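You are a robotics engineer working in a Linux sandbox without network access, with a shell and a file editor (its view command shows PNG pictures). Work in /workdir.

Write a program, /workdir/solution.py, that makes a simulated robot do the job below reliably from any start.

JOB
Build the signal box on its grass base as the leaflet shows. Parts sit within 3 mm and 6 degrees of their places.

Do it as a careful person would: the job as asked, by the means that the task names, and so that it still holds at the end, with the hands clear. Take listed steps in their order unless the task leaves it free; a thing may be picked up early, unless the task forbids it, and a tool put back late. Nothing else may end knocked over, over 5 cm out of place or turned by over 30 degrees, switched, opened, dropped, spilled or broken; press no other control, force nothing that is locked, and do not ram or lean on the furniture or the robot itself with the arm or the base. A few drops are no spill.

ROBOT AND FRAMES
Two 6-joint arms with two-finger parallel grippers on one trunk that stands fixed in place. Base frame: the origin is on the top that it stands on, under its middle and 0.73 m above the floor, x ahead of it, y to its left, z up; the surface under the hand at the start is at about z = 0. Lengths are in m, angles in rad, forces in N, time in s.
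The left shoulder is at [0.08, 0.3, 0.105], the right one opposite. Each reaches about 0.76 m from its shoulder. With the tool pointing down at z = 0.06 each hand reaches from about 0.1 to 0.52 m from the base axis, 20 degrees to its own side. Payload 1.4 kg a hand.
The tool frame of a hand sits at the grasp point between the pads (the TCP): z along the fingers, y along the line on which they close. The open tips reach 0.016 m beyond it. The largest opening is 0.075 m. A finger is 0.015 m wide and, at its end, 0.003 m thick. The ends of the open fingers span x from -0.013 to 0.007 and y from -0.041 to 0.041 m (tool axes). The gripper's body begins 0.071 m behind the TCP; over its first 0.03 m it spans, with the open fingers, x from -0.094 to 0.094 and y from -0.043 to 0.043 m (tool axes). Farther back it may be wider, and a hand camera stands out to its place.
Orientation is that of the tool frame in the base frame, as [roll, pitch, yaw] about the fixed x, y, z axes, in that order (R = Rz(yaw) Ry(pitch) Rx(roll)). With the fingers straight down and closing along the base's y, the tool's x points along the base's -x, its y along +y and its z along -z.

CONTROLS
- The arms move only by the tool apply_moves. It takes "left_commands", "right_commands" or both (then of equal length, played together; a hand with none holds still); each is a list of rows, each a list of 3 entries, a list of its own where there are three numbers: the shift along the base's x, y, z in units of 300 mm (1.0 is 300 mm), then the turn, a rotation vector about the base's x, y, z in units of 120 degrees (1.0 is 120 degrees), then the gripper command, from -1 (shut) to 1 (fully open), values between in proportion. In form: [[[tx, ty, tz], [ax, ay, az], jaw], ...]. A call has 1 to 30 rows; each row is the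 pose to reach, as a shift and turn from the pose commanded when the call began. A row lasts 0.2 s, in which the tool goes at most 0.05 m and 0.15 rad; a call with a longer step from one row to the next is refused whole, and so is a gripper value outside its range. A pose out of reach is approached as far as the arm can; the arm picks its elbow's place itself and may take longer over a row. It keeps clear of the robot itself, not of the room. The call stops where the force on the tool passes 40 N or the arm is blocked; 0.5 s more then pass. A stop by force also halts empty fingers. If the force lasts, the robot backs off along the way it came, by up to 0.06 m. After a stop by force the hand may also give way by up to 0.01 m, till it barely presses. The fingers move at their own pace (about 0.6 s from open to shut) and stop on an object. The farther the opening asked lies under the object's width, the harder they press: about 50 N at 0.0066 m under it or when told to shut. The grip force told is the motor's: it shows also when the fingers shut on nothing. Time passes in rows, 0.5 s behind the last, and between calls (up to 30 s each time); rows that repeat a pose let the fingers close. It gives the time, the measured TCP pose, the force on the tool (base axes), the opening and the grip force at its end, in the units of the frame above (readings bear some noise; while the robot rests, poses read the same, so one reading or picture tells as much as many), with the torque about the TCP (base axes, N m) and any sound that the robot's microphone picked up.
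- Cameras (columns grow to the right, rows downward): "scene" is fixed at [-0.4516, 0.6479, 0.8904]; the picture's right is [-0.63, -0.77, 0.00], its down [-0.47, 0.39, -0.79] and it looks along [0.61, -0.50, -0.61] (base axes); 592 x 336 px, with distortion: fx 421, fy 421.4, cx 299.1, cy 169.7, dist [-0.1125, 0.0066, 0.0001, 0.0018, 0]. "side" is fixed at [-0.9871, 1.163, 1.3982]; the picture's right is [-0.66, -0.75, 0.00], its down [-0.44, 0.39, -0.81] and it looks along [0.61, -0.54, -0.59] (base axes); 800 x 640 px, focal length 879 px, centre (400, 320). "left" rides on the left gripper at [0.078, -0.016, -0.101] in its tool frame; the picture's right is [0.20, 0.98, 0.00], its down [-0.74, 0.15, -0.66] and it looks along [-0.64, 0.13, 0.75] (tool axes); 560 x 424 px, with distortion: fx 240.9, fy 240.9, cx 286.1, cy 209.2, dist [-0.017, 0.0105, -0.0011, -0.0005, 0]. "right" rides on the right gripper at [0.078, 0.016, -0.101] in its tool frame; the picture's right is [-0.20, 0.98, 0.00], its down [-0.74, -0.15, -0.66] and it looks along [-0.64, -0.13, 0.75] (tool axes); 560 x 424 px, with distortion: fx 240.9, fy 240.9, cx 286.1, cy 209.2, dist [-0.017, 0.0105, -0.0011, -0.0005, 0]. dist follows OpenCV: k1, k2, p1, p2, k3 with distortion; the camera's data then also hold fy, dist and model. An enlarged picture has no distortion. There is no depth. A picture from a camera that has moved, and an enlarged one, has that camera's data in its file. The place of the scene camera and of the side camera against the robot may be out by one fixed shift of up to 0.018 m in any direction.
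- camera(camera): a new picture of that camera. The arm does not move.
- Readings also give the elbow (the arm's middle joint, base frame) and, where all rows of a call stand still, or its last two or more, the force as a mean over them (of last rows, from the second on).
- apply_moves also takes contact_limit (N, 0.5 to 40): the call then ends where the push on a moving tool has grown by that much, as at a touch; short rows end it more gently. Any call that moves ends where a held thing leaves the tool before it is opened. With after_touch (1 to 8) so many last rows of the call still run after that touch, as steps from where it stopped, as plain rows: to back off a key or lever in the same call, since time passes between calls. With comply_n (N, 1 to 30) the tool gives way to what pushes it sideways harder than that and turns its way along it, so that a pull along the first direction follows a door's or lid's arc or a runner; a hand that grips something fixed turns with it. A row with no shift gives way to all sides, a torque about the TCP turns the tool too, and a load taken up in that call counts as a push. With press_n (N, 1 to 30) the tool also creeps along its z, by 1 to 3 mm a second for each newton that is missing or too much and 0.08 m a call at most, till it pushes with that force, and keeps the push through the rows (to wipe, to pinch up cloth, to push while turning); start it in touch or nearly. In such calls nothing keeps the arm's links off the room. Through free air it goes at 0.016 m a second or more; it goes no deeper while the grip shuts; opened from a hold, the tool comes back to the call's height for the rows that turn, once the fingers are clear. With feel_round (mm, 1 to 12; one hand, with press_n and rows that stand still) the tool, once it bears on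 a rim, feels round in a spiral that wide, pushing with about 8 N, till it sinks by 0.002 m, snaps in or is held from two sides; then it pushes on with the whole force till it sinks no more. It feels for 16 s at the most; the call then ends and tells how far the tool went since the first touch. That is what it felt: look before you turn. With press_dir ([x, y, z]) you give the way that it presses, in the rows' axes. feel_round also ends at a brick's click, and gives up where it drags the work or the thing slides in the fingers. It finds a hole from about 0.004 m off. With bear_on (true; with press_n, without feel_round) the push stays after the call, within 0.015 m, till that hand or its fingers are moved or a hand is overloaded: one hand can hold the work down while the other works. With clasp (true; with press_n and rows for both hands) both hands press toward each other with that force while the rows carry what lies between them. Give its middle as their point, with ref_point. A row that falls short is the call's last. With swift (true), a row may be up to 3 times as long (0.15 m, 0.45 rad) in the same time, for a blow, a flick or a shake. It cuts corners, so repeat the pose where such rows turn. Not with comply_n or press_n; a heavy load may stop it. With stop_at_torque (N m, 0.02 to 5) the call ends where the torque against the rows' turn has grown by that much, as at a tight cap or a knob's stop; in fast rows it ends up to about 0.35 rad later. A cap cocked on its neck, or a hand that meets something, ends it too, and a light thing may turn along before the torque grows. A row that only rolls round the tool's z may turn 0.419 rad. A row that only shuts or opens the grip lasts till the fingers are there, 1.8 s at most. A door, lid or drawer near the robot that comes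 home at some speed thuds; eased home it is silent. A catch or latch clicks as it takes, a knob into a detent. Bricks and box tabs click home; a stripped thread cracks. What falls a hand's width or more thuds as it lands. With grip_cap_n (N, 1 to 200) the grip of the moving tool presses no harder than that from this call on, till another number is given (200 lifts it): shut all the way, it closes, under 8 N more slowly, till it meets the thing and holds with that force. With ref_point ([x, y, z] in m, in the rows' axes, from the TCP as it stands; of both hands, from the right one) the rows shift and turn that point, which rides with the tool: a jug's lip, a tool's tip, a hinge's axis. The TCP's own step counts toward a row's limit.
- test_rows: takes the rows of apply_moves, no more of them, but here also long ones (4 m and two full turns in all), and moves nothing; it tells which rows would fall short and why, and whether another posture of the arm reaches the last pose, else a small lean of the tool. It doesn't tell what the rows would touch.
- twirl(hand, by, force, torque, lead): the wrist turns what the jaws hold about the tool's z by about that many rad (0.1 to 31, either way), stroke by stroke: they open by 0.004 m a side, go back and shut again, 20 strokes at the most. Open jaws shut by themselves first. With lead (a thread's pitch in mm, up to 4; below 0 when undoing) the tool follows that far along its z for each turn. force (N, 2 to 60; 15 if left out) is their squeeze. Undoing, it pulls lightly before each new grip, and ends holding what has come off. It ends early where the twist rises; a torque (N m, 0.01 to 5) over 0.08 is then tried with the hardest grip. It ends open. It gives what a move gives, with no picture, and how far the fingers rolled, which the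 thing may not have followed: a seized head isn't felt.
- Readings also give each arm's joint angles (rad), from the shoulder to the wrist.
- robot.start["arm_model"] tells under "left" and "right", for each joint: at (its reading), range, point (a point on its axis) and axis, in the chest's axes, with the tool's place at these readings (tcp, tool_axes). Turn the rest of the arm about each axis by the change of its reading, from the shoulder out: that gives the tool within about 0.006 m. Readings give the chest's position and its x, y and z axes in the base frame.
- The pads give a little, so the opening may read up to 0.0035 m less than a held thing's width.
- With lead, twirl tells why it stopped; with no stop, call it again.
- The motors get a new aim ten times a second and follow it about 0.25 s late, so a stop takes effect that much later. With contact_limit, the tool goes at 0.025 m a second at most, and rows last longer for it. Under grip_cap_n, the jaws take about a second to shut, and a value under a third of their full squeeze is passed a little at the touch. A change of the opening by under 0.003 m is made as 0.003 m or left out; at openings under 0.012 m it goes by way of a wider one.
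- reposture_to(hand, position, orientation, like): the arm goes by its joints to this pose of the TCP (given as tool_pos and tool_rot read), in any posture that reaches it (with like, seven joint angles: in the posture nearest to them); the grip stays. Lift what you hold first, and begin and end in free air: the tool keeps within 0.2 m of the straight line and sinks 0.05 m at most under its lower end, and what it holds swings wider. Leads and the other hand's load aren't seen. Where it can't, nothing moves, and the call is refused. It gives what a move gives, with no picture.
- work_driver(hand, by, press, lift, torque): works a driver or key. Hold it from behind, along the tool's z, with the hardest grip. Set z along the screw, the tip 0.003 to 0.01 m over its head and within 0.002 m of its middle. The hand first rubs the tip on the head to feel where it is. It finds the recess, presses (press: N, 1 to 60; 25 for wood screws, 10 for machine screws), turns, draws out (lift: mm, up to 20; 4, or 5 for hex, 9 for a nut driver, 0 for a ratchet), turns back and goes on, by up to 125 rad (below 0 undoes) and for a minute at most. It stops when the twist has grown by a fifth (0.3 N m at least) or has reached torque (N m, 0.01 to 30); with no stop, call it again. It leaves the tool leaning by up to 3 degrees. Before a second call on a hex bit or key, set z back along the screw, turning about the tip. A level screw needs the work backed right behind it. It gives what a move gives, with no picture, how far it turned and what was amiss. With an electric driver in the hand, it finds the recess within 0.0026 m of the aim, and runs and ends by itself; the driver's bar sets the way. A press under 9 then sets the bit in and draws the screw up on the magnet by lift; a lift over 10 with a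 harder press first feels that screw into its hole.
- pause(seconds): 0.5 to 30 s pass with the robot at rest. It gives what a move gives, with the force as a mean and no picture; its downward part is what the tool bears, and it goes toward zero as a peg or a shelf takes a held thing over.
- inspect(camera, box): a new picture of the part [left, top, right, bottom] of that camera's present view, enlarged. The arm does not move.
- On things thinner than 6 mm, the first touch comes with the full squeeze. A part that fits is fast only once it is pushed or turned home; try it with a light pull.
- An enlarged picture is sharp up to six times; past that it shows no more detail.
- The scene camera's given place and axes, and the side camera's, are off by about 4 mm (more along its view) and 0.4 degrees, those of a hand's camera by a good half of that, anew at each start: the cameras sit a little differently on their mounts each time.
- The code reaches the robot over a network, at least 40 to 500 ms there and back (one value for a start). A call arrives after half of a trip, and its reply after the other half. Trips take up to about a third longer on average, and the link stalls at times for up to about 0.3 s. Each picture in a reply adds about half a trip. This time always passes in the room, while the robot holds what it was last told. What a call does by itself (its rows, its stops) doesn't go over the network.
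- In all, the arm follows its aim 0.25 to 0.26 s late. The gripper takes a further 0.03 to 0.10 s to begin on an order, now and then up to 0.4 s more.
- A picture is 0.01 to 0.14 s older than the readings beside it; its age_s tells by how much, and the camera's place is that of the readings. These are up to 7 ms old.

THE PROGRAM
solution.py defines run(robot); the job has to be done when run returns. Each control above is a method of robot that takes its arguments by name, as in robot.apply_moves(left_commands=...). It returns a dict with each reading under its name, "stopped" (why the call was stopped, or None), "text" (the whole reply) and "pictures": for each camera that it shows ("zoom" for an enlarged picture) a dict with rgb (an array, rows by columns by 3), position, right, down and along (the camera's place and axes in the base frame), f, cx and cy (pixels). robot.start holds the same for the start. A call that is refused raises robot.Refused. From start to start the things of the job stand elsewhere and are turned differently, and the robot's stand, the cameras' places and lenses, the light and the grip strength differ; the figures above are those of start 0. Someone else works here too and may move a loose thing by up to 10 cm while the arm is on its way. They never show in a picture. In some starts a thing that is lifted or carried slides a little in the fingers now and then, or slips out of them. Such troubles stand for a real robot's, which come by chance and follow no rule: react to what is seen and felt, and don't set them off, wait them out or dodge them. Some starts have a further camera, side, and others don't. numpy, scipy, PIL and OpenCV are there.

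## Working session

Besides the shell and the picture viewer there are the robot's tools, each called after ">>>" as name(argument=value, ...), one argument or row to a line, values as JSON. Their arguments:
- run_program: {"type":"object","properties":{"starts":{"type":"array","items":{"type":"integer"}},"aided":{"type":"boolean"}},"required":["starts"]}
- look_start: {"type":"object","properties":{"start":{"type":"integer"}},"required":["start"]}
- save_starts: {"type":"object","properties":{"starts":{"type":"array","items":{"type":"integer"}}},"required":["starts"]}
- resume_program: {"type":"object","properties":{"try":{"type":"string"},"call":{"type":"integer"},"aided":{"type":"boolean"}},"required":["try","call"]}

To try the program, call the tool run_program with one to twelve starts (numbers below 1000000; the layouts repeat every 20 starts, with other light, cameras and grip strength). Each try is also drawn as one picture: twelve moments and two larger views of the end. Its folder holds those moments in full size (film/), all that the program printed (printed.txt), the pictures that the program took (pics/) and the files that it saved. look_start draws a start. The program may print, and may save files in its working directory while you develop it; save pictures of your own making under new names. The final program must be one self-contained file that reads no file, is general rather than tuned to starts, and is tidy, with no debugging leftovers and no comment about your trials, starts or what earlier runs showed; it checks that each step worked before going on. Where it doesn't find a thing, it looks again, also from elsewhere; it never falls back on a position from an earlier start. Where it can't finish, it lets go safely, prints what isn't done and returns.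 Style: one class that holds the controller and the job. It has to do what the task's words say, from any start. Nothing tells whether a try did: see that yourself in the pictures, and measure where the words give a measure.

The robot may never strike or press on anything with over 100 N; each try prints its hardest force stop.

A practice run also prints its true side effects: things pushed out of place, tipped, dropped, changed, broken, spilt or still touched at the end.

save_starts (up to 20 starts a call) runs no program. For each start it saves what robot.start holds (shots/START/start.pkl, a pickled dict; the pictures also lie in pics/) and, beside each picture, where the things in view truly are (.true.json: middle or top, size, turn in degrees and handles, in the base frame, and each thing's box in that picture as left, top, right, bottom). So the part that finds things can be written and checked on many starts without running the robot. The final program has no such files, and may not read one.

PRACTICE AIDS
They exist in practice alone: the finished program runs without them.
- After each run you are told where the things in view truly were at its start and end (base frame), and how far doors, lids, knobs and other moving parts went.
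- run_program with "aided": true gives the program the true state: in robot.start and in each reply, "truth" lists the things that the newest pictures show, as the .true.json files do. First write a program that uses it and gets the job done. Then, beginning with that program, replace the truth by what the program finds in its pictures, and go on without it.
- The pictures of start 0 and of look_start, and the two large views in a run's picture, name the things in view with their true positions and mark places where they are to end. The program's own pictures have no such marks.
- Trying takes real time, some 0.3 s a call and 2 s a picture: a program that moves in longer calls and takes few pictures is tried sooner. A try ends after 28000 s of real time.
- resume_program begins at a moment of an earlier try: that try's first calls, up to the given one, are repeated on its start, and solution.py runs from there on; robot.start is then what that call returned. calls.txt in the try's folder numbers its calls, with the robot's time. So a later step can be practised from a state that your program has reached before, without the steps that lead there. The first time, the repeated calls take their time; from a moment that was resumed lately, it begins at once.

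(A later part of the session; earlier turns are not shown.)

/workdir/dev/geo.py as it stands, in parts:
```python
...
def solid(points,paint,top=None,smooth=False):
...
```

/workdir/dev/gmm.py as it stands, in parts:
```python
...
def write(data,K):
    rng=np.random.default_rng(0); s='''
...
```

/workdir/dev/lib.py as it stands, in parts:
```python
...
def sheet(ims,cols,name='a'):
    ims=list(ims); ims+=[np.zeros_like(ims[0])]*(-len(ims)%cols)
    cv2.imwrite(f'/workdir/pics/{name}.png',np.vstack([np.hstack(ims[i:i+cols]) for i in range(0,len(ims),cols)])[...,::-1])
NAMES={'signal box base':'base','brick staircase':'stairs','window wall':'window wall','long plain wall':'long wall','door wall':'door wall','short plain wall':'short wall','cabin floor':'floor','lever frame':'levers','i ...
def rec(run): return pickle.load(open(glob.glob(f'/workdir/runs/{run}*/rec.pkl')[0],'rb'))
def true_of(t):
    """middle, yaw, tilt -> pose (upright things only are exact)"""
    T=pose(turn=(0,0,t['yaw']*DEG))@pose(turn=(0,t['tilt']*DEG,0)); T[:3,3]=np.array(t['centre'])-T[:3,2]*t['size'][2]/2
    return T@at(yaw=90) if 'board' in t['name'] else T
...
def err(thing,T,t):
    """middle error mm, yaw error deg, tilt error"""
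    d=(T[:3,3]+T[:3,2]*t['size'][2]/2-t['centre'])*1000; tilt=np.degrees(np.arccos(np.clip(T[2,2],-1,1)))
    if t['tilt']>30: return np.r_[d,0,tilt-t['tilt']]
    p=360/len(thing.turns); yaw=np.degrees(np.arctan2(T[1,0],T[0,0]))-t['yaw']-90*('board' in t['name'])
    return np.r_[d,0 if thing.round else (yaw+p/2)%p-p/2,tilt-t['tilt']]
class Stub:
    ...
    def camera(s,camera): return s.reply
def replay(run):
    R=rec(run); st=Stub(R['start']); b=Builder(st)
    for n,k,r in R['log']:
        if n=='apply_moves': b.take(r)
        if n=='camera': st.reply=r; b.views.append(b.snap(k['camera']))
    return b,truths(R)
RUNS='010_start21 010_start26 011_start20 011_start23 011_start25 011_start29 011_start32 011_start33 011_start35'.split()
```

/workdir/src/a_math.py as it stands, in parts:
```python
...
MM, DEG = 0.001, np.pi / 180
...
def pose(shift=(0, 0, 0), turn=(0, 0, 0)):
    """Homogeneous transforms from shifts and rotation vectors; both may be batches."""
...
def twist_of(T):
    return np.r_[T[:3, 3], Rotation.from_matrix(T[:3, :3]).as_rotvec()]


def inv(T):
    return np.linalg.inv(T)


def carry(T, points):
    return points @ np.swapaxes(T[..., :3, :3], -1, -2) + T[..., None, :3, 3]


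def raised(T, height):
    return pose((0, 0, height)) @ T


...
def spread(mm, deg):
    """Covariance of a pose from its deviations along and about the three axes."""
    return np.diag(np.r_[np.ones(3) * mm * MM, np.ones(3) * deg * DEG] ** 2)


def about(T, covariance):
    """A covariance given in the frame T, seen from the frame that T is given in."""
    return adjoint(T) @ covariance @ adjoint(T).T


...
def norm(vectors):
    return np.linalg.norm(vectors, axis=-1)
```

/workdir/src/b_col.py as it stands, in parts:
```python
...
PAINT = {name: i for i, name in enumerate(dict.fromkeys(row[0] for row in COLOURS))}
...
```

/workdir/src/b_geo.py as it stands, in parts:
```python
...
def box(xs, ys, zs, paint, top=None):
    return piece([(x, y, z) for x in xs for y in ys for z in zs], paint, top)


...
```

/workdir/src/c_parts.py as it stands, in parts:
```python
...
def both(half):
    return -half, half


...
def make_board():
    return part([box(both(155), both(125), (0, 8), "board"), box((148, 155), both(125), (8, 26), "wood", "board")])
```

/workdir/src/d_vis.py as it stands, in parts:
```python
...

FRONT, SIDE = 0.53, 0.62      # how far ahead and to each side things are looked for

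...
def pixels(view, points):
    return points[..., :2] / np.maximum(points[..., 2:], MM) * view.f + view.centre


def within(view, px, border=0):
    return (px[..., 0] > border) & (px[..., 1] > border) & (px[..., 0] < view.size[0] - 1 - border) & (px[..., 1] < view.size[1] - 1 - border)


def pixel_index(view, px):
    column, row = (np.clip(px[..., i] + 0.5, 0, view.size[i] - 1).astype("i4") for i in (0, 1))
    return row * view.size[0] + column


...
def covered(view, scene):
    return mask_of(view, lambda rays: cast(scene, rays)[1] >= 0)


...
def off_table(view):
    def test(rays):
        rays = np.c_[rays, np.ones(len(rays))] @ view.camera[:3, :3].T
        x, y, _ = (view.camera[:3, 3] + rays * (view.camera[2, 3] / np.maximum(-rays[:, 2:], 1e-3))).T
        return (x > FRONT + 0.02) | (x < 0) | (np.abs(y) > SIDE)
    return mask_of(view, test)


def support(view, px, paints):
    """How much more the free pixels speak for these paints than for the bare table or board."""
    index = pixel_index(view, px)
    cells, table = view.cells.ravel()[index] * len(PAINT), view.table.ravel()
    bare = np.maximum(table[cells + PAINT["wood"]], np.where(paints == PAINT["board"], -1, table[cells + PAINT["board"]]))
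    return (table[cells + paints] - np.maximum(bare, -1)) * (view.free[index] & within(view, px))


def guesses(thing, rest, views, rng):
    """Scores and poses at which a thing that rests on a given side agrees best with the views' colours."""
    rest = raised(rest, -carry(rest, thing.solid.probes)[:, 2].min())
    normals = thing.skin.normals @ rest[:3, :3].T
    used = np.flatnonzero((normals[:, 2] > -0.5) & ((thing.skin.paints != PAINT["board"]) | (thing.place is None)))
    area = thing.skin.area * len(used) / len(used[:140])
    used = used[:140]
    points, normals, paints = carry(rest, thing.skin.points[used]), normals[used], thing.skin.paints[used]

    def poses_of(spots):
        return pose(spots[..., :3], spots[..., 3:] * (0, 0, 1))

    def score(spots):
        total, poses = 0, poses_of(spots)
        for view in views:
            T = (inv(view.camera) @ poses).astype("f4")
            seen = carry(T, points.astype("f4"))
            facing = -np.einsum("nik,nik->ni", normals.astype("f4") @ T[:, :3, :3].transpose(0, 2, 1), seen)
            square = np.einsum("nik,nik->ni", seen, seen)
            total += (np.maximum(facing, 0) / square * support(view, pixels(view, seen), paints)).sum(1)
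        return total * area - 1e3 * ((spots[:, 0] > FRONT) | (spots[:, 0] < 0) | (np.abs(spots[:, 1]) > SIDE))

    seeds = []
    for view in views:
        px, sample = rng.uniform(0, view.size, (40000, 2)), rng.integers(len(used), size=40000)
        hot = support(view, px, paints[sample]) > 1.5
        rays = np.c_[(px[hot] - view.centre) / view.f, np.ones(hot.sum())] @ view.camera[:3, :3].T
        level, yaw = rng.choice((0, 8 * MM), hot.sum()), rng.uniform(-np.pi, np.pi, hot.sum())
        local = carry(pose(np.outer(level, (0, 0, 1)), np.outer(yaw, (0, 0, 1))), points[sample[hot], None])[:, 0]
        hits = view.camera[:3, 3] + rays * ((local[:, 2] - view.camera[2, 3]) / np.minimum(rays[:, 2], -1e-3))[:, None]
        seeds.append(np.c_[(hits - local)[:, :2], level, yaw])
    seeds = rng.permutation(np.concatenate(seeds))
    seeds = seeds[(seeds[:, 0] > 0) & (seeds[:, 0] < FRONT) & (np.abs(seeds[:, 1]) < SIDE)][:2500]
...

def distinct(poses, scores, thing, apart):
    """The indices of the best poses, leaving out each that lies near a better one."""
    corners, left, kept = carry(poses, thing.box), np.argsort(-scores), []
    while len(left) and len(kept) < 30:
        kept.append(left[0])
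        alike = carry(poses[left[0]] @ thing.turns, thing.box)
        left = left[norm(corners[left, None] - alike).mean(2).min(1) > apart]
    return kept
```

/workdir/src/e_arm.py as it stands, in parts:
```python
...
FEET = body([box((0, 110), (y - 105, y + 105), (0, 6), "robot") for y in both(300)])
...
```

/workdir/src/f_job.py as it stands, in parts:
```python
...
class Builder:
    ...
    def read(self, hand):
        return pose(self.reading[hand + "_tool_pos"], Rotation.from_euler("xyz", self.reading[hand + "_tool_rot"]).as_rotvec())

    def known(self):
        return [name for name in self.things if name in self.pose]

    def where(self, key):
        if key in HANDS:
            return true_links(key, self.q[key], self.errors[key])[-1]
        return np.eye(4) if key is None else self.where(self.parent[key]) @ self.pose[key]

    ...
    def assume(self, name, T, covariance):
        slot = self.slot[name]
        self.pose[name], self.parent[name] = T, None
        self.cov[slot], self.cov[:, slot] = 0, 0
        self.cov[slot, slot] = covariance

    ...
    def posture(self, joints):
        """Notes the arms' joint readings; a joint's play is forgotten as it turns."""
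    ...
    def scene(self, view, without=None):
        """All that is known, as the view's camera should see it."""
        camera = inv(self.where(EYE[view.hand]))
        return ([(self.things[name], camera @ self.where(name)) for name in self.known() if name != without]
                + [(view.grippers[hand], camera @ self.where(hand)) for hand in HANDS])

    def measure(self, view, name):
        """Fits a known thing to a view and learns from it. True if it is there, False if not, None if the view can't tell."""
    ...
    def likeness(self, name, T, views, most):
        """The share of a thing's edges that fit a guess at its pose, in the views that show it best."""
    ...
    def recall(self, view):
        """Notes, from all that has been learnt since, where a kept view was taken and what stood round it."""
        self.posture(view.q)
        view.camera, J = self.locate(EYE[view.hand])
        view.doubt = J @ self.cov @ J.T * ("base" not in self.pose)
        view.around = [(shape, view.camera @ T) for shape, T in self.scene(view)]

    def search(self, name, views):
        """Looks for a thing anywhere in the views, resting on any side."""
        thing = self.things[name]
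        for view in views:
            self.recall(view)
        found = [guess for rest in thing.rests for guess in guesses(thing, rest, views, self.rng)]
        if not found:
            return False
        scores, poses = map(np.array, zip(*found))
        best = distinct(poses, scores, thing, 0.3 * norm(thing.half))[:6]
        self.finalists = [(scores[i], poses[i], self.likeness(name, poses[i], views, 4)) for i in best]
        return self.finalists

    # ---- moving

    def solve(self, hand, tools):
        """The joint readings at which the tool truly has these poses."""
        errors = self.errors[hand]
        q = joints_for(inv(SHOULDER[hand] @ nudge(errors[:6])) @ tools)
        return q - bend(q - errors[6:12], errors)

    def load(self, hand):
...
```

```bash
cd /workdir/dev; cat > t17.py <<'EOF'
from lib import *
b,tr=replay(RUNS[int(sys.argv[1])]); ims=[]
for v in b.views:
    b.recall(v); v.free=~(covered(v,b.scene(v)+[(FEET,inv(v.camera))])|v.arms|off_table(v))
    im=v.image.copy(); im[~v.free.reshape(424,560)]*=[.5,.5,.8]; ims.append(cv2.resize(im[:300].clip(0,255).astype('u1'),(392,210),interpolation=cv2.INTER_AREA))
sheet(ims,4)
EOF
OMP_NUM_THREADS=1 python3 t17.py 1 2>&1 | tail
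```

```text
(no output)
```

View /workdir/pics/a.png

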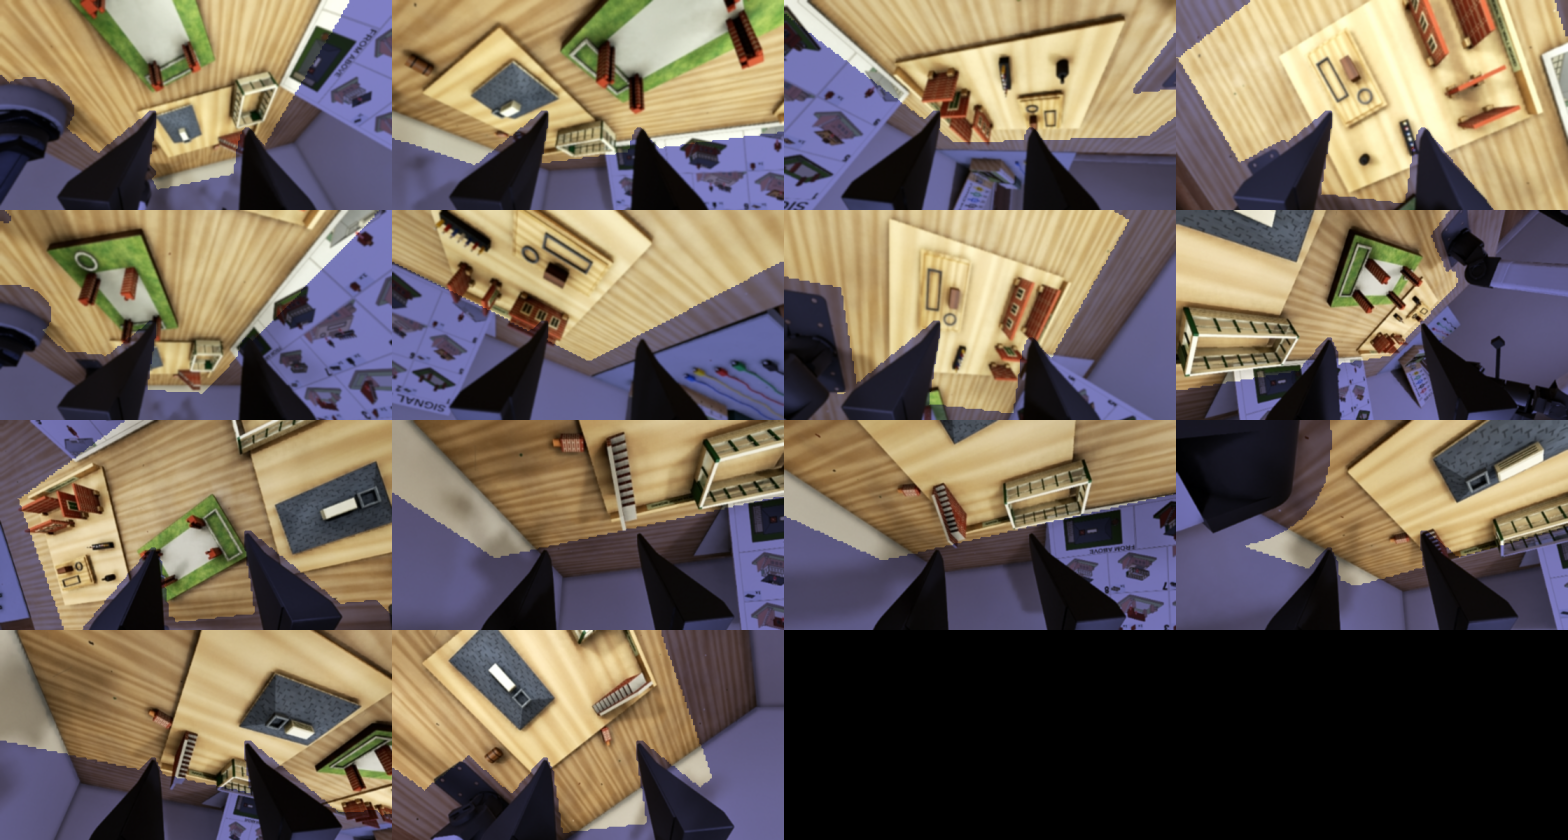

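```bash
cd /workdir; python3 - <<'EOF'
s=open('/workdir/src/d_vis.py').read()
a=s.index("def support("); b=s.index("def distinct(")
s=s[:a]+'''def support(view, px, paints):
    """How much more the free pixels speak for these paints than for the bare table or board."""
    index = pixel_index(view, px)
    cells, table = view.cells.ravel()[index] * len(PAINT), view.table.ravel()
    bare = np.maximum(np.maximum(table[cells + PAINT["wood"]], table[cells + PAINT["board"]]), -1)
    return np.maximum(table[cells + paints] - bare, -1) * (view.free[index] & within(view, px))


def level_poses(spots):
    """Poses from rows of x, y, z and yaw."""
    return pose(spots[..., :3], spots[..., 3:] * (0, 0, 1))


def guesses(thing, rest, views, rng):
    """Poses at which a thing that rests on a given side agrees best with the views' colours, the best first."""
    rest = raised(rest, -carry(rest, thing.solid.probes)[:, 2].min())
    normals, paints = thing.skin.normals @ rest[:3, :3].T, thing.skin.paints
    weights = ((normals[:, 2] > -0.5) & (paints != PAINT["board"])) / np.sqrt(np.bincount(paints)[paints])
    used = rng.choice(len(paints), 120, p=weights / weights.sum())
    points, normals, paints = carry(rest, thing.skin.points[used]).astype("f4"), normals[used].astype("f4"), paints[used]

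    def score(spots):
        total, poses = 0, level_poses(spots)
        for view in views:
            T = (inv(view.camera) @ poses).astype("f4")
            seen = carry(T, points)
            facing = -np.einsum("nik,nik->ni", normals @ T[:, :3, :3].transpose(0, 2, 1), seen)
            total += (np.maximum(facing, 0) / np.einsum("nik,nik->ni", seen, seen) * support(view, pixels(view, seen), paints)).sum(1)
        return total

    seeds = []
    for view in views:
        px, sample = rng.uniform(0, view.size, (40000, 2)), rng.integers(len(used), size=40000)
        hot = support(view, px, paints[sample]) > 1.5
        rays = np.c_[(px[hot] - view.centre) / view.f, np.ones(hot.sum())] @ view.camera[:3, :3].T
        level, yaw = rng.choice((0, 8 * MM), hot.sum()), rng.uniform(-np.pi, np.pi, hot.sum())
        local = carry(level_poses(np.c_[0 * yaw, 0 * yaw, level, yaw]), points[sample[hot], None])[:, 0]
        hits = view.camera[:3, 3] + rays * ((local[:, 2] - view.camera[2, 3]) / np.minimum(rays[:, 2], -1e-3))[:, None]
        seeds.append(np.c_[(hits - local)[:, :2], level, yaw])
    seeds = rng.permutation(np.concatenate(seeds))
    seeds = seeds[(seeds[:, 0] > 0) & (seeds[:, 0] < FRONT) & (np.abs(seeds[:, 1]) < SIDE)][:2500]
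    if not len(seeds):
        return []
    size = norm(thing.half)
    spots = seeds[distinct(level_poses(seeds) @ rest, score(seeds), thing, 0.6 * size)]
    for step in np.geomspace(0.25 * size + 2 * MM, MM, 7):
        steps = rng.normal(size=(len(spots), 24, 4)) * (step, step, min(step, 3 * MM), 1.5 * step / size)
        steps[:, :4] = np.outer(np.arange(4), (0, 0, 0, np.pi / 2))
        steps[:, 4:10, :2] = np.c_[np.cos(spots[:, 3]), np.sin(spots[:, 3])][:, None] * rng.normal(size=(len(spots), 6, 1)) * size / 2
        tried = np.clip(spots[:, None] + steps, (0, -SIDE, 0, -99), (FRONT, SIDE, 0.018, 99))
        scores = score(tried.reshape(-1, 4)).reshape(len(spots), -1)
        spots = tried[np.arange(len(spots)), scores.argmax(1)]
    poses = level_poses(spots) @ rest
    return list(poses[distinct(poses, scores.max(1), thing, 0.3 * size)])


def board_round(middle, views, rng):
    """The pose of the pale board round a point, from the contrast along its near and side edges, and that contrast."""
    run = np.linspace(-1, 1, 20)[:, None]
    rim = np.concatenate([(-125, 0, 8) + run * (0, 150, 0)] + [(-10, y, 8) + run * (110, 0, 0) for y in both(155)]) * MM
    inward = np.repeat([(1, 0, 0), (0, 1, 0), (0, -1, 0)], len(run), 0)
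    spots = np.array([[*middle[:2], 0, 0]])
    for step, count in zip(np.geomspace(0.05, 0.002, 7), (3000, 600, 400, 300, 300, 200, 200)):
        spots = spots[rng.integers(len(spots), size=count)] + rng.normal(size=(count, 4)) * (step, step, 0, 3 * step)
        total, shown = 0, 0
        for view in views:
            px = pixels(view, carry(inv(view.camera) @ level_poses(spots), rim + np.array([1, -1])[:, None, None, None] * inward * (step / 3 + MM)))
            index = pixel_index(view, px)
            light, free = np.log(view.image[..., 2].ravel()[index] + 8), (view.free[index] & within(view, px)).all(0)
            total, shown = total + (np.clip(light[0] - light[1], -0.3, 0.3) * free).sum(1), shown + free.sum(1)
        best = np.argsort(-total)[:10]
        spots = spots[best]
    return level_poses(spots[0]), total[best[0]] / (shown[best[0]] + 20)


'''+s[b:]
s=s.replace("while len(left) and len(kept) < 30:","while len(left) and len(kept) < 20:")
open('/workdir/src/d_vis.py','w').write(s)
s=open('/workdir/src/c_parts.py').read()
s=s.replace('''[box(both(155), both(125), (0, 8), "board"), box((148, 155), both(125), (8, 26), "wood", "board")]''','''[box(both(125), both(155), (0, 8), "board"), box((117, 125), both(155), (8, 26), "wood", "board")]''')
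open('/workdir/src/c_parts.py','w').write(s)
s=open('/workdir/src/f_job.py').read()
a=s.index("        found = [guess for"); b=s.index("    # ---- moving")
s=s[:a]+'''        found = [T for rest in thing.rests for T in guesses(thing, rest, views, self.rng)[:4]]
        self.finalists = [(T, self.likeness(name, T, views, 4)) for T in found]
        return self.finalists

'''+s[b:]
open('/workdir/src/f_job.py','w').write(s)
EOF
cd dev; cat > t16.py <<'EOF'
from lib import *
for run in [RUNS[int(i)] for i in sys.argv[1:]]:
    b,tr=replay(run); print(run); t0=time.time()
    for v in b.views: b.recall(v); v.free=~(covered(v,b.scene(v)+[(FEET,inv(v.camera))])|v.arms|off_table(v))
    grass=lambda v:-((v.table[v.cells.ravel(),PAINT['grass']]>1)&v.free).sum()
    b.views.sort(key=grass)
    for name in ['base','roof','cabin','floor','window wall','long wall','stairs','door wall','short wall','levers','chimney','butt','stove']:
        t=time.time(); F=b.search(name,b.views[:1] if name=='base' else b.views); th=b.things[name]
        if not F: print(name,'none'); continue
        T,q=max(F,key=lambda f:f[1]); tt=tr[name]
        s=' '.join('%s%.0f'%('*' if (abs(e:=err(th,T,tt))<(30 if name=='base' else 10)).all() else '',q*100) for T,q in F)
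        if name=='base': T[2,3]=0
        b.assume(name,T,about(pose(th.middle,twist_of(inv(T))[3:]),spread((30,30,.5),(.1,.1,10)) if name=='base' else spread(3,(.5,.5,3))))
        ms=''
        for v in b.views:
            b.posture(v.q); ms+={True:'+',False:'-',None:'.'}[b.measure(v,name)]
        for v in b.views:
            b.recall(v)
            if name=='base': v.free=~(covered(v,b.scene(v)+[(FEET,inv(v.camera))])|v.arms|off_table(v))
            v.free&=~covered(v,[(th,inv(v.camera)@b.where(name))])
        e=err(th,b.where(name),tt)
        if abs(e).max()>9 or q<.65 or '-' in ms: print('  %-12s'%name,s,ms,e.round(1),'%.1fs'%(time.time()-t))
    for k,ns in(('wboard',('window wall','floor','short wall','levers')),('rboard',('roof','cabin','stairs'))):
        T,c=board_round(np.mean([b.where(n)[:3,3] for n in ns],0),b.views,b.rng); print(k,(T[:2,3]-tr[k]['centre'][:2])*1000,round(np.degrees(twist_of(T)[5])-tr[k]['yaw']-90,1),round(c,2),round(time.time()-t0))
EOF
OMP_NUM_THREADS=1 python3 t16.py 0 2 4 > o1.txt 2>&1 & OMP_NUM_THREADS=1 python3 t16.py 1 3 5 2>&1 | tail -50; wait; cat o1.txt | tail -30
```

```text
010_start26
  cabin        1 1 2 2 4 2 7 4 5 3 2 15 ---.--.-...-.. [114.8  56.3   9.9   0.9  90. ] 5.0s
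  floor        *48 12 24 14 ...++.+..+..++ [ 2.7  6.3  0.6 -0.4  0.3] 1.6s
wboard [-27.05  36.  ] 0.2 0.14 28
rboard [-21.36 -29.86] 0.6 0.14 28
011_start23
  floor        8 5 16 7 ...---.--.-..- [  81.2 -723.4   -2.    77.5    0. ] 2.0s
  short wall   *77 36 77 12 10 15 18 ..+..++....++. [-26.2 136.6  -1.6 -89.3   0.2] 1.6s
  chimney      13 17 22 19 26 24 25 19 ......-....... [ 14.7 345.2  18.    0.   -0. ] 1.7s
  butt         52 45 22 *60 45 49 43 21 ...+...+..+... [-6.2 -6.5 -4.5  0.   0. ] 1.8s
  stove        *63 15 18 15 28 27 33 36 .+...+........ [-2.6 -1.8  0.9  0.   0. ] 1.5s
wboard [ 71.98 -30.93] 0.0 0.09 31
rboard [-38.03 -27.9 ] -0.8 0.15 31
011_start29
  levers       *59 18 18 18 23 19 0 11 .++.+...+..+.. [ 0.3  1.8 -0.9 -0.2  0.1] 1.7s
wboard [-29.22 -28.88] -0.4 0.13 29
rboard [-28.3  -31.98] 0.0 0.15 29
010_start21
  cabin        12 7 11 6 10 12 9 11 11 20 10 13 ------........ [147.2 133.    8.  126.3  90. ] 5.3s
  floor        4 3 7 33 ..+.+.+++..+.. [ 0.6  3.4  0.  -1.   0.4] 1.4s
  levers       10 7 6 8 7 5 5 6 .-..--........ [ 241.2 -296.8   10.    12.4    0. ] 2.0s
  chimney      60 16 6 7 20 18 15 18 ...+.+....+.++ [  0.1  -5.7  -1.2 -12.2   0. ] 1.6s
  stove        45 44 44 44 52 38 37 45 ..+........... [157.3 -59.7  -7.5   0.   90. ] 1.7s
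wboard [-29.61  31.77] -0.3 0.15 29
rboard [-30.36  25.99] -0.2 0.16 29
011_start20
  roof         87 21 18 15 ..+++.+.++.... [  0.2  -3.2   1.8 179.6   0.2] 1.5s
  cabin        10 9 8 13 13 13 10 7 9 11 25 6 -.--.-...--... [150.7  75.   11.4 -60.3  90. ] 4.6s
  floor        50 32 3 6 .+...+.+...+++ [-5.   6.8  1.6 -1.7  0.7] 1.7s
  window wall  38 *64 9 19 14 12 9 13 +++..+.+...+++ [-0.6 -1.1 -1.4 -0.6  0.2] 2.8s
  chimney      67 22 7 6 49 28 0 4 ....+.+.+++... [-1.7 -4.7 -0.5 15.3  0. ] 1.4s
wboard [-30.87  29.27] 0.0 0.14 30
rboard [-30.85 -35.56] 0.1 0.1 30
011_start25
  cabin        9 14 14 16 22 14 14 12 23 19 10 11 -.-----.-..... [134.2 165.9  11.6 -50.9  90. ] 5.0s
  floor        70 9 9 16 +++....+.+++.+ [-3.3 13.2 -1.   1.3  0.1] 1.5s
  window wall  87 43 28 13 15 15 8 16 +++..+.+.+++.+ [-2.9 15.5 -0.7  1.2  0. ] 2.7s
  long wall    85 *53 53 45 20 21 17 23 +++..+.+.+++.+ [-2.2 15.9 -1.6  1.1  0.3] 2.4s
  stairs       84 40 2 7 26 16 26 25 33 24 32 28 23 37 31 33 ..+++++++...+. [11.   9.6  0.7  1.3  0.1] 5.1s
  door wall    84 45 16 13 29 19 24 8 .++....+.+++.+ [-0.5 14.5 -1.3  1.1  0.2] 2.5s
  short wall   85 32 3 0 22 16 16 16 +++..+++...+.. [ 1.  13.8 -1.2  0.7  0.1] 1.9s
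  levers       79 18 16 4 32 8 4 10 +++..+++..+... [-0.3 12.5  0.2  0.8  0. ] 1.9s
  chimney      22 0 0 0 75 *74 23 41 ..++++..+...+. [12.1  6.9  0.9  0.  -0. ] 1.5s
  butt         *74 6 31 0 29 34 27 32 ....+.+.....+. [9.6 5.3 0.4 0.  0. ] 1.7s
  stove        79 15 14 11 39 30 44 33 +++...++...... [-0.3 10.7 -0.4  0.   0. ] 1.9s
wboard [-32.38  42.47] 1.2 0.14 31
rboard [-22.61  37.87] 1.4 0.14 32
```

```bash
cd /workdir; python3 - <<'EOF'
s=open('/workdir/src/c_parts.py').read()
s=s.replace('''[box(both(125), both(155), (0, 8), "board"), box((117, 125), both(155), (8, 26), "wood", "board")]''','''[box(both(155), both(125), (0, 8), "board"), box((148, 155), both(125), (8, 26), "wood", "board")]''')
open('/workdir/src/c_parts.py','w').write(s)
s=open('/workdir/src/d_vis.py').read()
s=s.replace("[(-125, 0, 8) + run * (0, 150, 0)] + [(-10, y, 8) + run * (110, 0, 0) for y in both(155)]","[(-155, 0, 8) + run * (0, 120, 0)] + [(-10, y, 8) + run * (140, 0, 0) for y in both(125)]")
open('/workdir/src/d_vis.py','w').write(s)
EOF
cd dev; cat > t18.py <<'EOF'
from lib import *
P=list(PAINT); acc={}
for run in RUNS[:6]:
    b,tr=replay(run); th=b.things
    for n in b.kit:
        if tr[n]['tilt']<30:
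            b.assume(n,true_of(tr[n]),spread(1,.5))
    grass=lambda v:-((v.table[v.cells.ravel(),PAINT['grass']]>1)).sum()
    for n in('base','roof','stairs','short wall'):
        for v in sorted(b.views,key=grass): b.posture(v.q); b.measure(v,n)
    for v in b.views:
        b.recall(v); v.free=~(covered(v,b.scene(v)[-2:]+[(FEET,inv(v.camera))])|v.arms|off_table(v))
        for n in b.known():
            k=th[n].skin; T=inv(v.camera)@b.where(n); seen=carry(T,k.points); px=pixels(v,seen); i=pixel_index(v,px)
            ok=((k.normals@T[:3,:3].T*seen).sum(1)<0)&within(v,px)&v.free[i]&(k.normals[:,2]>-.5)
            c=v.cells.ravel()[i]; s=v.table[c,k.paints]-np.maximum(np.maximum(v.table[c,0],v.table[c,1]),-1)
            for p in np.unique(k.paints): acc.setdefault((n,P[p]),[]).extend(s[ok&(k.paints==p)])
for k,s in acc.items():
    s=np.array(s)
    if len(s)>300: print(k,len(s),np.percentile(s,[10,25,50,75,90]),round(np.maximum(s,-1).mean(),2),round((s>1).mean(),2))
EOF
OMP_NUM_THREADS=1 python3 t18.py 2>&1 | tail -50
```

```text
('base', 'grass') 13274 [-1.53  1.46  2.61  2.61  2.61] 1.74 0.76
('base', 'brick') 5541 [-1.52  0.89  2.61  2.61  2.61] 1.7 0.74
('base', 'red') 402 [-0.59  2.61  2.61  2.61  2.61] 2.04 0.84
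('base', 'stone') 9124 [-1.53  0.87  2.61  2.61  2.61] 1.65 0.75
('base', 'earth') 2897 [-2.51 -1.42  0.43  2.61  2.61] 0.71 0.45
('butt', 'black') 2365 [-3.36 -1.96 -1.46 -1.18 -0.66] -0.87 0.01
('butt', 'barrel') 15344 [-3.05 -1.25  1.58  2.61  2.61] 1.07 0.59
('stairs', 'brick') 20729 [-1.66  0.42  2.61  2.61  2.61] 1.5 0.67
('stairs', 'stone') 6444 [-1.52 -0.95  1.51  2.22  2.61] 0.96 0.6
('short wall', 'brick') 49998 [-0.97  2.61  2.61  2.61  2.61] 2.04 0.84
('short wall', 'red') 3834 [-0.6   1.99  2.61  2.61  2.61] 1.95 0.81
('long wall', 'brick') 49353 [0.62 2.61 2.61 2.61 2.61] 2.2 0.89
('long wall', 'red') 3182 [-1.4   0.48  2.61  2.61  2.61] 1.64 0.72
('door wall', 'green') 7758 [-1.67 -0.86  0.72  2.61  2.61] 0.78 0.48
('door wall', 'brick') 24478 [-2.17  0.97  2.61  2.61  2.61] 1.73 0.75
('door wall', 'red') 2586 [-1.26  2.23  2.61  2.61  2.61] 1.94 0.81
('door wall', 'cream') 2180 [-1.53 -1.52 -1.34 -0.3   0.67] -0.58 0.03
('window wall', 'brick') 25497 [-1.27  1.36  2.61  2.61  2.61] 1.82 0.78
('window wall', 'red') 2335 [-0.61  1.99  2.61  2.61  2.61] 1.95 0.8
('window wall', 'cream') 2353 [-1.9  -1.53 -1.49 -1.33 -0.56] -0.86 0.01
('window wall', 'black') 5070 [-2.98 -2.23 -1.44 -0.44  1.04] -0.52 0.1
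('floor', 'board') 16747 [-0.99  0.    0.    0.    0.  ] -0.16 0.0
('floor', 'slate') 1999 [-4.13 -3.82 -3.47 -3.03 -1.7 ] -0.84 0.05
('floor', 'desk') 2319 [-3.51 -3.24  0.28  2.61  2.61] 0.67 0.45
('stove', 'black') 29729 [-3.47 -2.17  1.92  2.61  2.61] 1.09 0.58
('levers', 'red') 3660 [-3.38 -3.05 -1.77 -1.16  1.69] -0.5 0.12
('levers', 'cream') 1774 [-1.38 -0.97 -0.18  0.49  1.21] -0.05 0.13
('levers', 'black') 30110 [-3.15 -1.49  0.78  2.61  2.61] 0.79 0.48
('levers', 'yellow') 3167 [-3.43 -2.52 -1.39  1.33  2.61] 0.09 0.29
('levers', 'blue') 3686 [-3.25 -2.04 -1.09  1.78  2.61] 0.15 0.3
('cabin', 'green') 10900 [-2.81 -1.88 -0.68  2.61  2.61] 0.37 0.37
('cabin', 'cream') 37140 [-0.9   0.    0.63  1.19  2.42] 0.67 0.34
('roof', 'cream') 2974 [-1.24 -0.48  0.85  1.79  2.61] 0.75 0.42
('roof', 'slate') 16245 [-1.16  2.61  2.61  2.61  2.61] 2.02 0.84
('chimney', 'brick') 11873 [-3.42 -2.76 -0.51  2.61  2.61] 0.57 0.43
('chimney', 'red') 2130 [-3.3  -1.57 -1.17  0.47  2.61] -0.13 0.2
('chimney', 'clay') 2235 [-1.36  0.75  2.52  2.61  2.61] 1.61 0.73
```

```bash
cd /workdir; python3 - <<'EOF'
s=open('/workdir/src/d_vis.py').read()
s=s.replace('''    """How much more the free pixels speak for these paints than for the bare table or board."""''','''    """Which pixels are free, and how much more they speak for these paints than for the bare table or board."""''')
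s=s.replace('''    return np.maximum(table[cells + paints] - bare, -1) * (view.free[index] & within(view, px))''','''    return view.free[index] & within(view, px), np.maximum(table[cells + paints] - bare, -0.8)''')
s=s.replace('''    rest = raised(rest, -carry(rest, thing.solid.probes)[:, 2].min())
    normals, paints''','''    normals, paints''')
s=s.replace('''    points, normals, paints = carry(rest''','''    rest = pose(-np.r_[carry(rest, thing.skin.points[used]).mean(0)[:2], carry(rest, thing.solid.probes)[:, 2].min()]) @ rest
    points, normals, paints = carry(rest''')
s=s.replace('''            total += (np.maximum(facing, 0) / np.einsum("nik,nik->ni", seen, seen) * support(view, pixels(view, seen), paints)).sum(1)
        return total
''','''            free, votes = support(view, pixels(view, seen), paints)
            weights = free * np.maximum(facing, 0) / np.einsum("nik,nik->ni", seen, seen)
            total += weights.sum(1) * np.log1p((weights * votes).sum(1) / (weights.sum(1) + 1e-6))
        return total - 1e6 * np.maximum(carry(poses @ rest, thing.box)[..., 0].max(1) - FRONT, 0)
''')
s=s.replace('''        hot = support(view, px, paints[sample]) > 1.5
''','''        hot = np.multiply(*support(view, px, paints[sample])) > 1.5
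''')
s=s.replace("FRONT, SIDE = 0.53, 0.62","FRONT, SIDE = 0.52, 0.62")
open('/workdir/src/d_vis.py','w').write(s)
EOF
cd dev; OMP_NUM_THREADS=1 python3 t16.py 0 2 4 > o1.txt 2>&1 & OMP_NUM_THREADS=1 python3 t16.py 1 3 5 2>&1 | tail -50; wait; cat o1.txt | tail -30
```

```text
010_start26
  cabin        1 2 2 2 8 6 3 2 4 2 2 1 ---..-.----... [ -86.6 -430.7    8.   -85.4   90. ] 5.0s
  floor        18 14 4 6 ...--.-....--- [  7.1  11.   -2.4 -27.9   0. ] 1.8s
  long wall    42 41 70 32 32 13 32 13 ...+..+....+++ [ 9.9  2.2 -3.9 -0.1  0.1] 2.2s
wboard [5.37 3.3 ] -0.1 0.21 30
rboard [ 4.18 -1.75] -0.2 0.21 30
011_start23
  base         66 11 10 66 ++++++........ [  -1.6    2.1   -0.1 -179.3    0. ] 1.0s
  roof         85 31 40 +.++++.++.+..+ [  -0.8    2.1    1.4 -179.7    0.3] 1.3s
  floor        7 9 7 10 .--...-..-.--. [-41.  314.3  -8.   79.9   0. ] 1.6s
  chimney      10 14 9 0 *60 63 37 45 ...++..++....+ [-1.4 -9.3 -0.5  0.  -0. ] 1.5s
  butt         49 44 49 *58 42 36 36 23 .......+..+... [-1.7  0.2 -2.3  0.   0. ] 2.1s
  stove        *58 12 12 17 31 22 26 30 .+...+........ [-0.2  4.   1.7  0.   0. ] 1.4s
wboard [-0.96  4.34] 0.2 0.23 29
rboard [-0.06  0.88] -0.6 0.22 29
011_start29
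  roof         86 18 10 29 ++++++.+.++... [  -2.5   -2.3    2.  -179.9    0.2] 1.9s
  cabin        74 *72 25 4 6 2 3 21 5 5 5 ++.+++++..+... [  -1.2   -1.9    1.3 -179.7    0.1] 6.0s
  levers       *60 23 8 15 22 0 22 25 .++-+...+..+.. [-4.5  0.5  0.9  0.1  0. ] 1.7s
wboard [-3.76  0.65] -0.4 0.22 34
rboard [-4.81 -2.69] -0.2 0.24 34
010_start21
  cabin        7 5 11 6 12 11 9 21 8 9 10 15 ------........ [148.8 137.7   9.5 -53.   90. ] 5.5s
  chimney      61 17 16 12 32 17 35 36 ...+.+....+.++ [ -2.1  -8.3  -1.5 -15.4   0. ] 1.5s
  stove        4 9 6 6 33 28 15 34 .............. [ 382.3 -219.1    3.8    0.    90. ] 1.7s
wboard [ 2.87 -0.28] -0.5 0.21 31
rboard [-1.68 -4.46] -0.7 0.19 31
011_start20
  roof         87 28 66 18 ..+++++.+..+.. [ -1.3  -5.2   1.3 179.4   0.1] 1.4s
  chimney      55 56 76 0 22 55 14 46 ....+.+..+.+.. [ -3.2  -7.6  -1.8 -10.9   0. ] 1.7s
wboard [ 1.02 -3.19] -1.0 0.22 31
rboard [-3.57 -6.53] -0.2 0.2 32
011_start25
  cabin        10 11 10 17 8 9 12 8 18 16 10 8 --.......-+..- [ -9.  838.4  10.2  38.6  90. ] 4.7s
  floor        53 29 4 5 .+.....+.+++.+ [ 2.2  3.9 -0.  -0.5  0.1] 1.7s
wboard [2.22 3.76] 0.0 0.25 34
rboard [-26.84 294.35] -0.6 0.07 34
```

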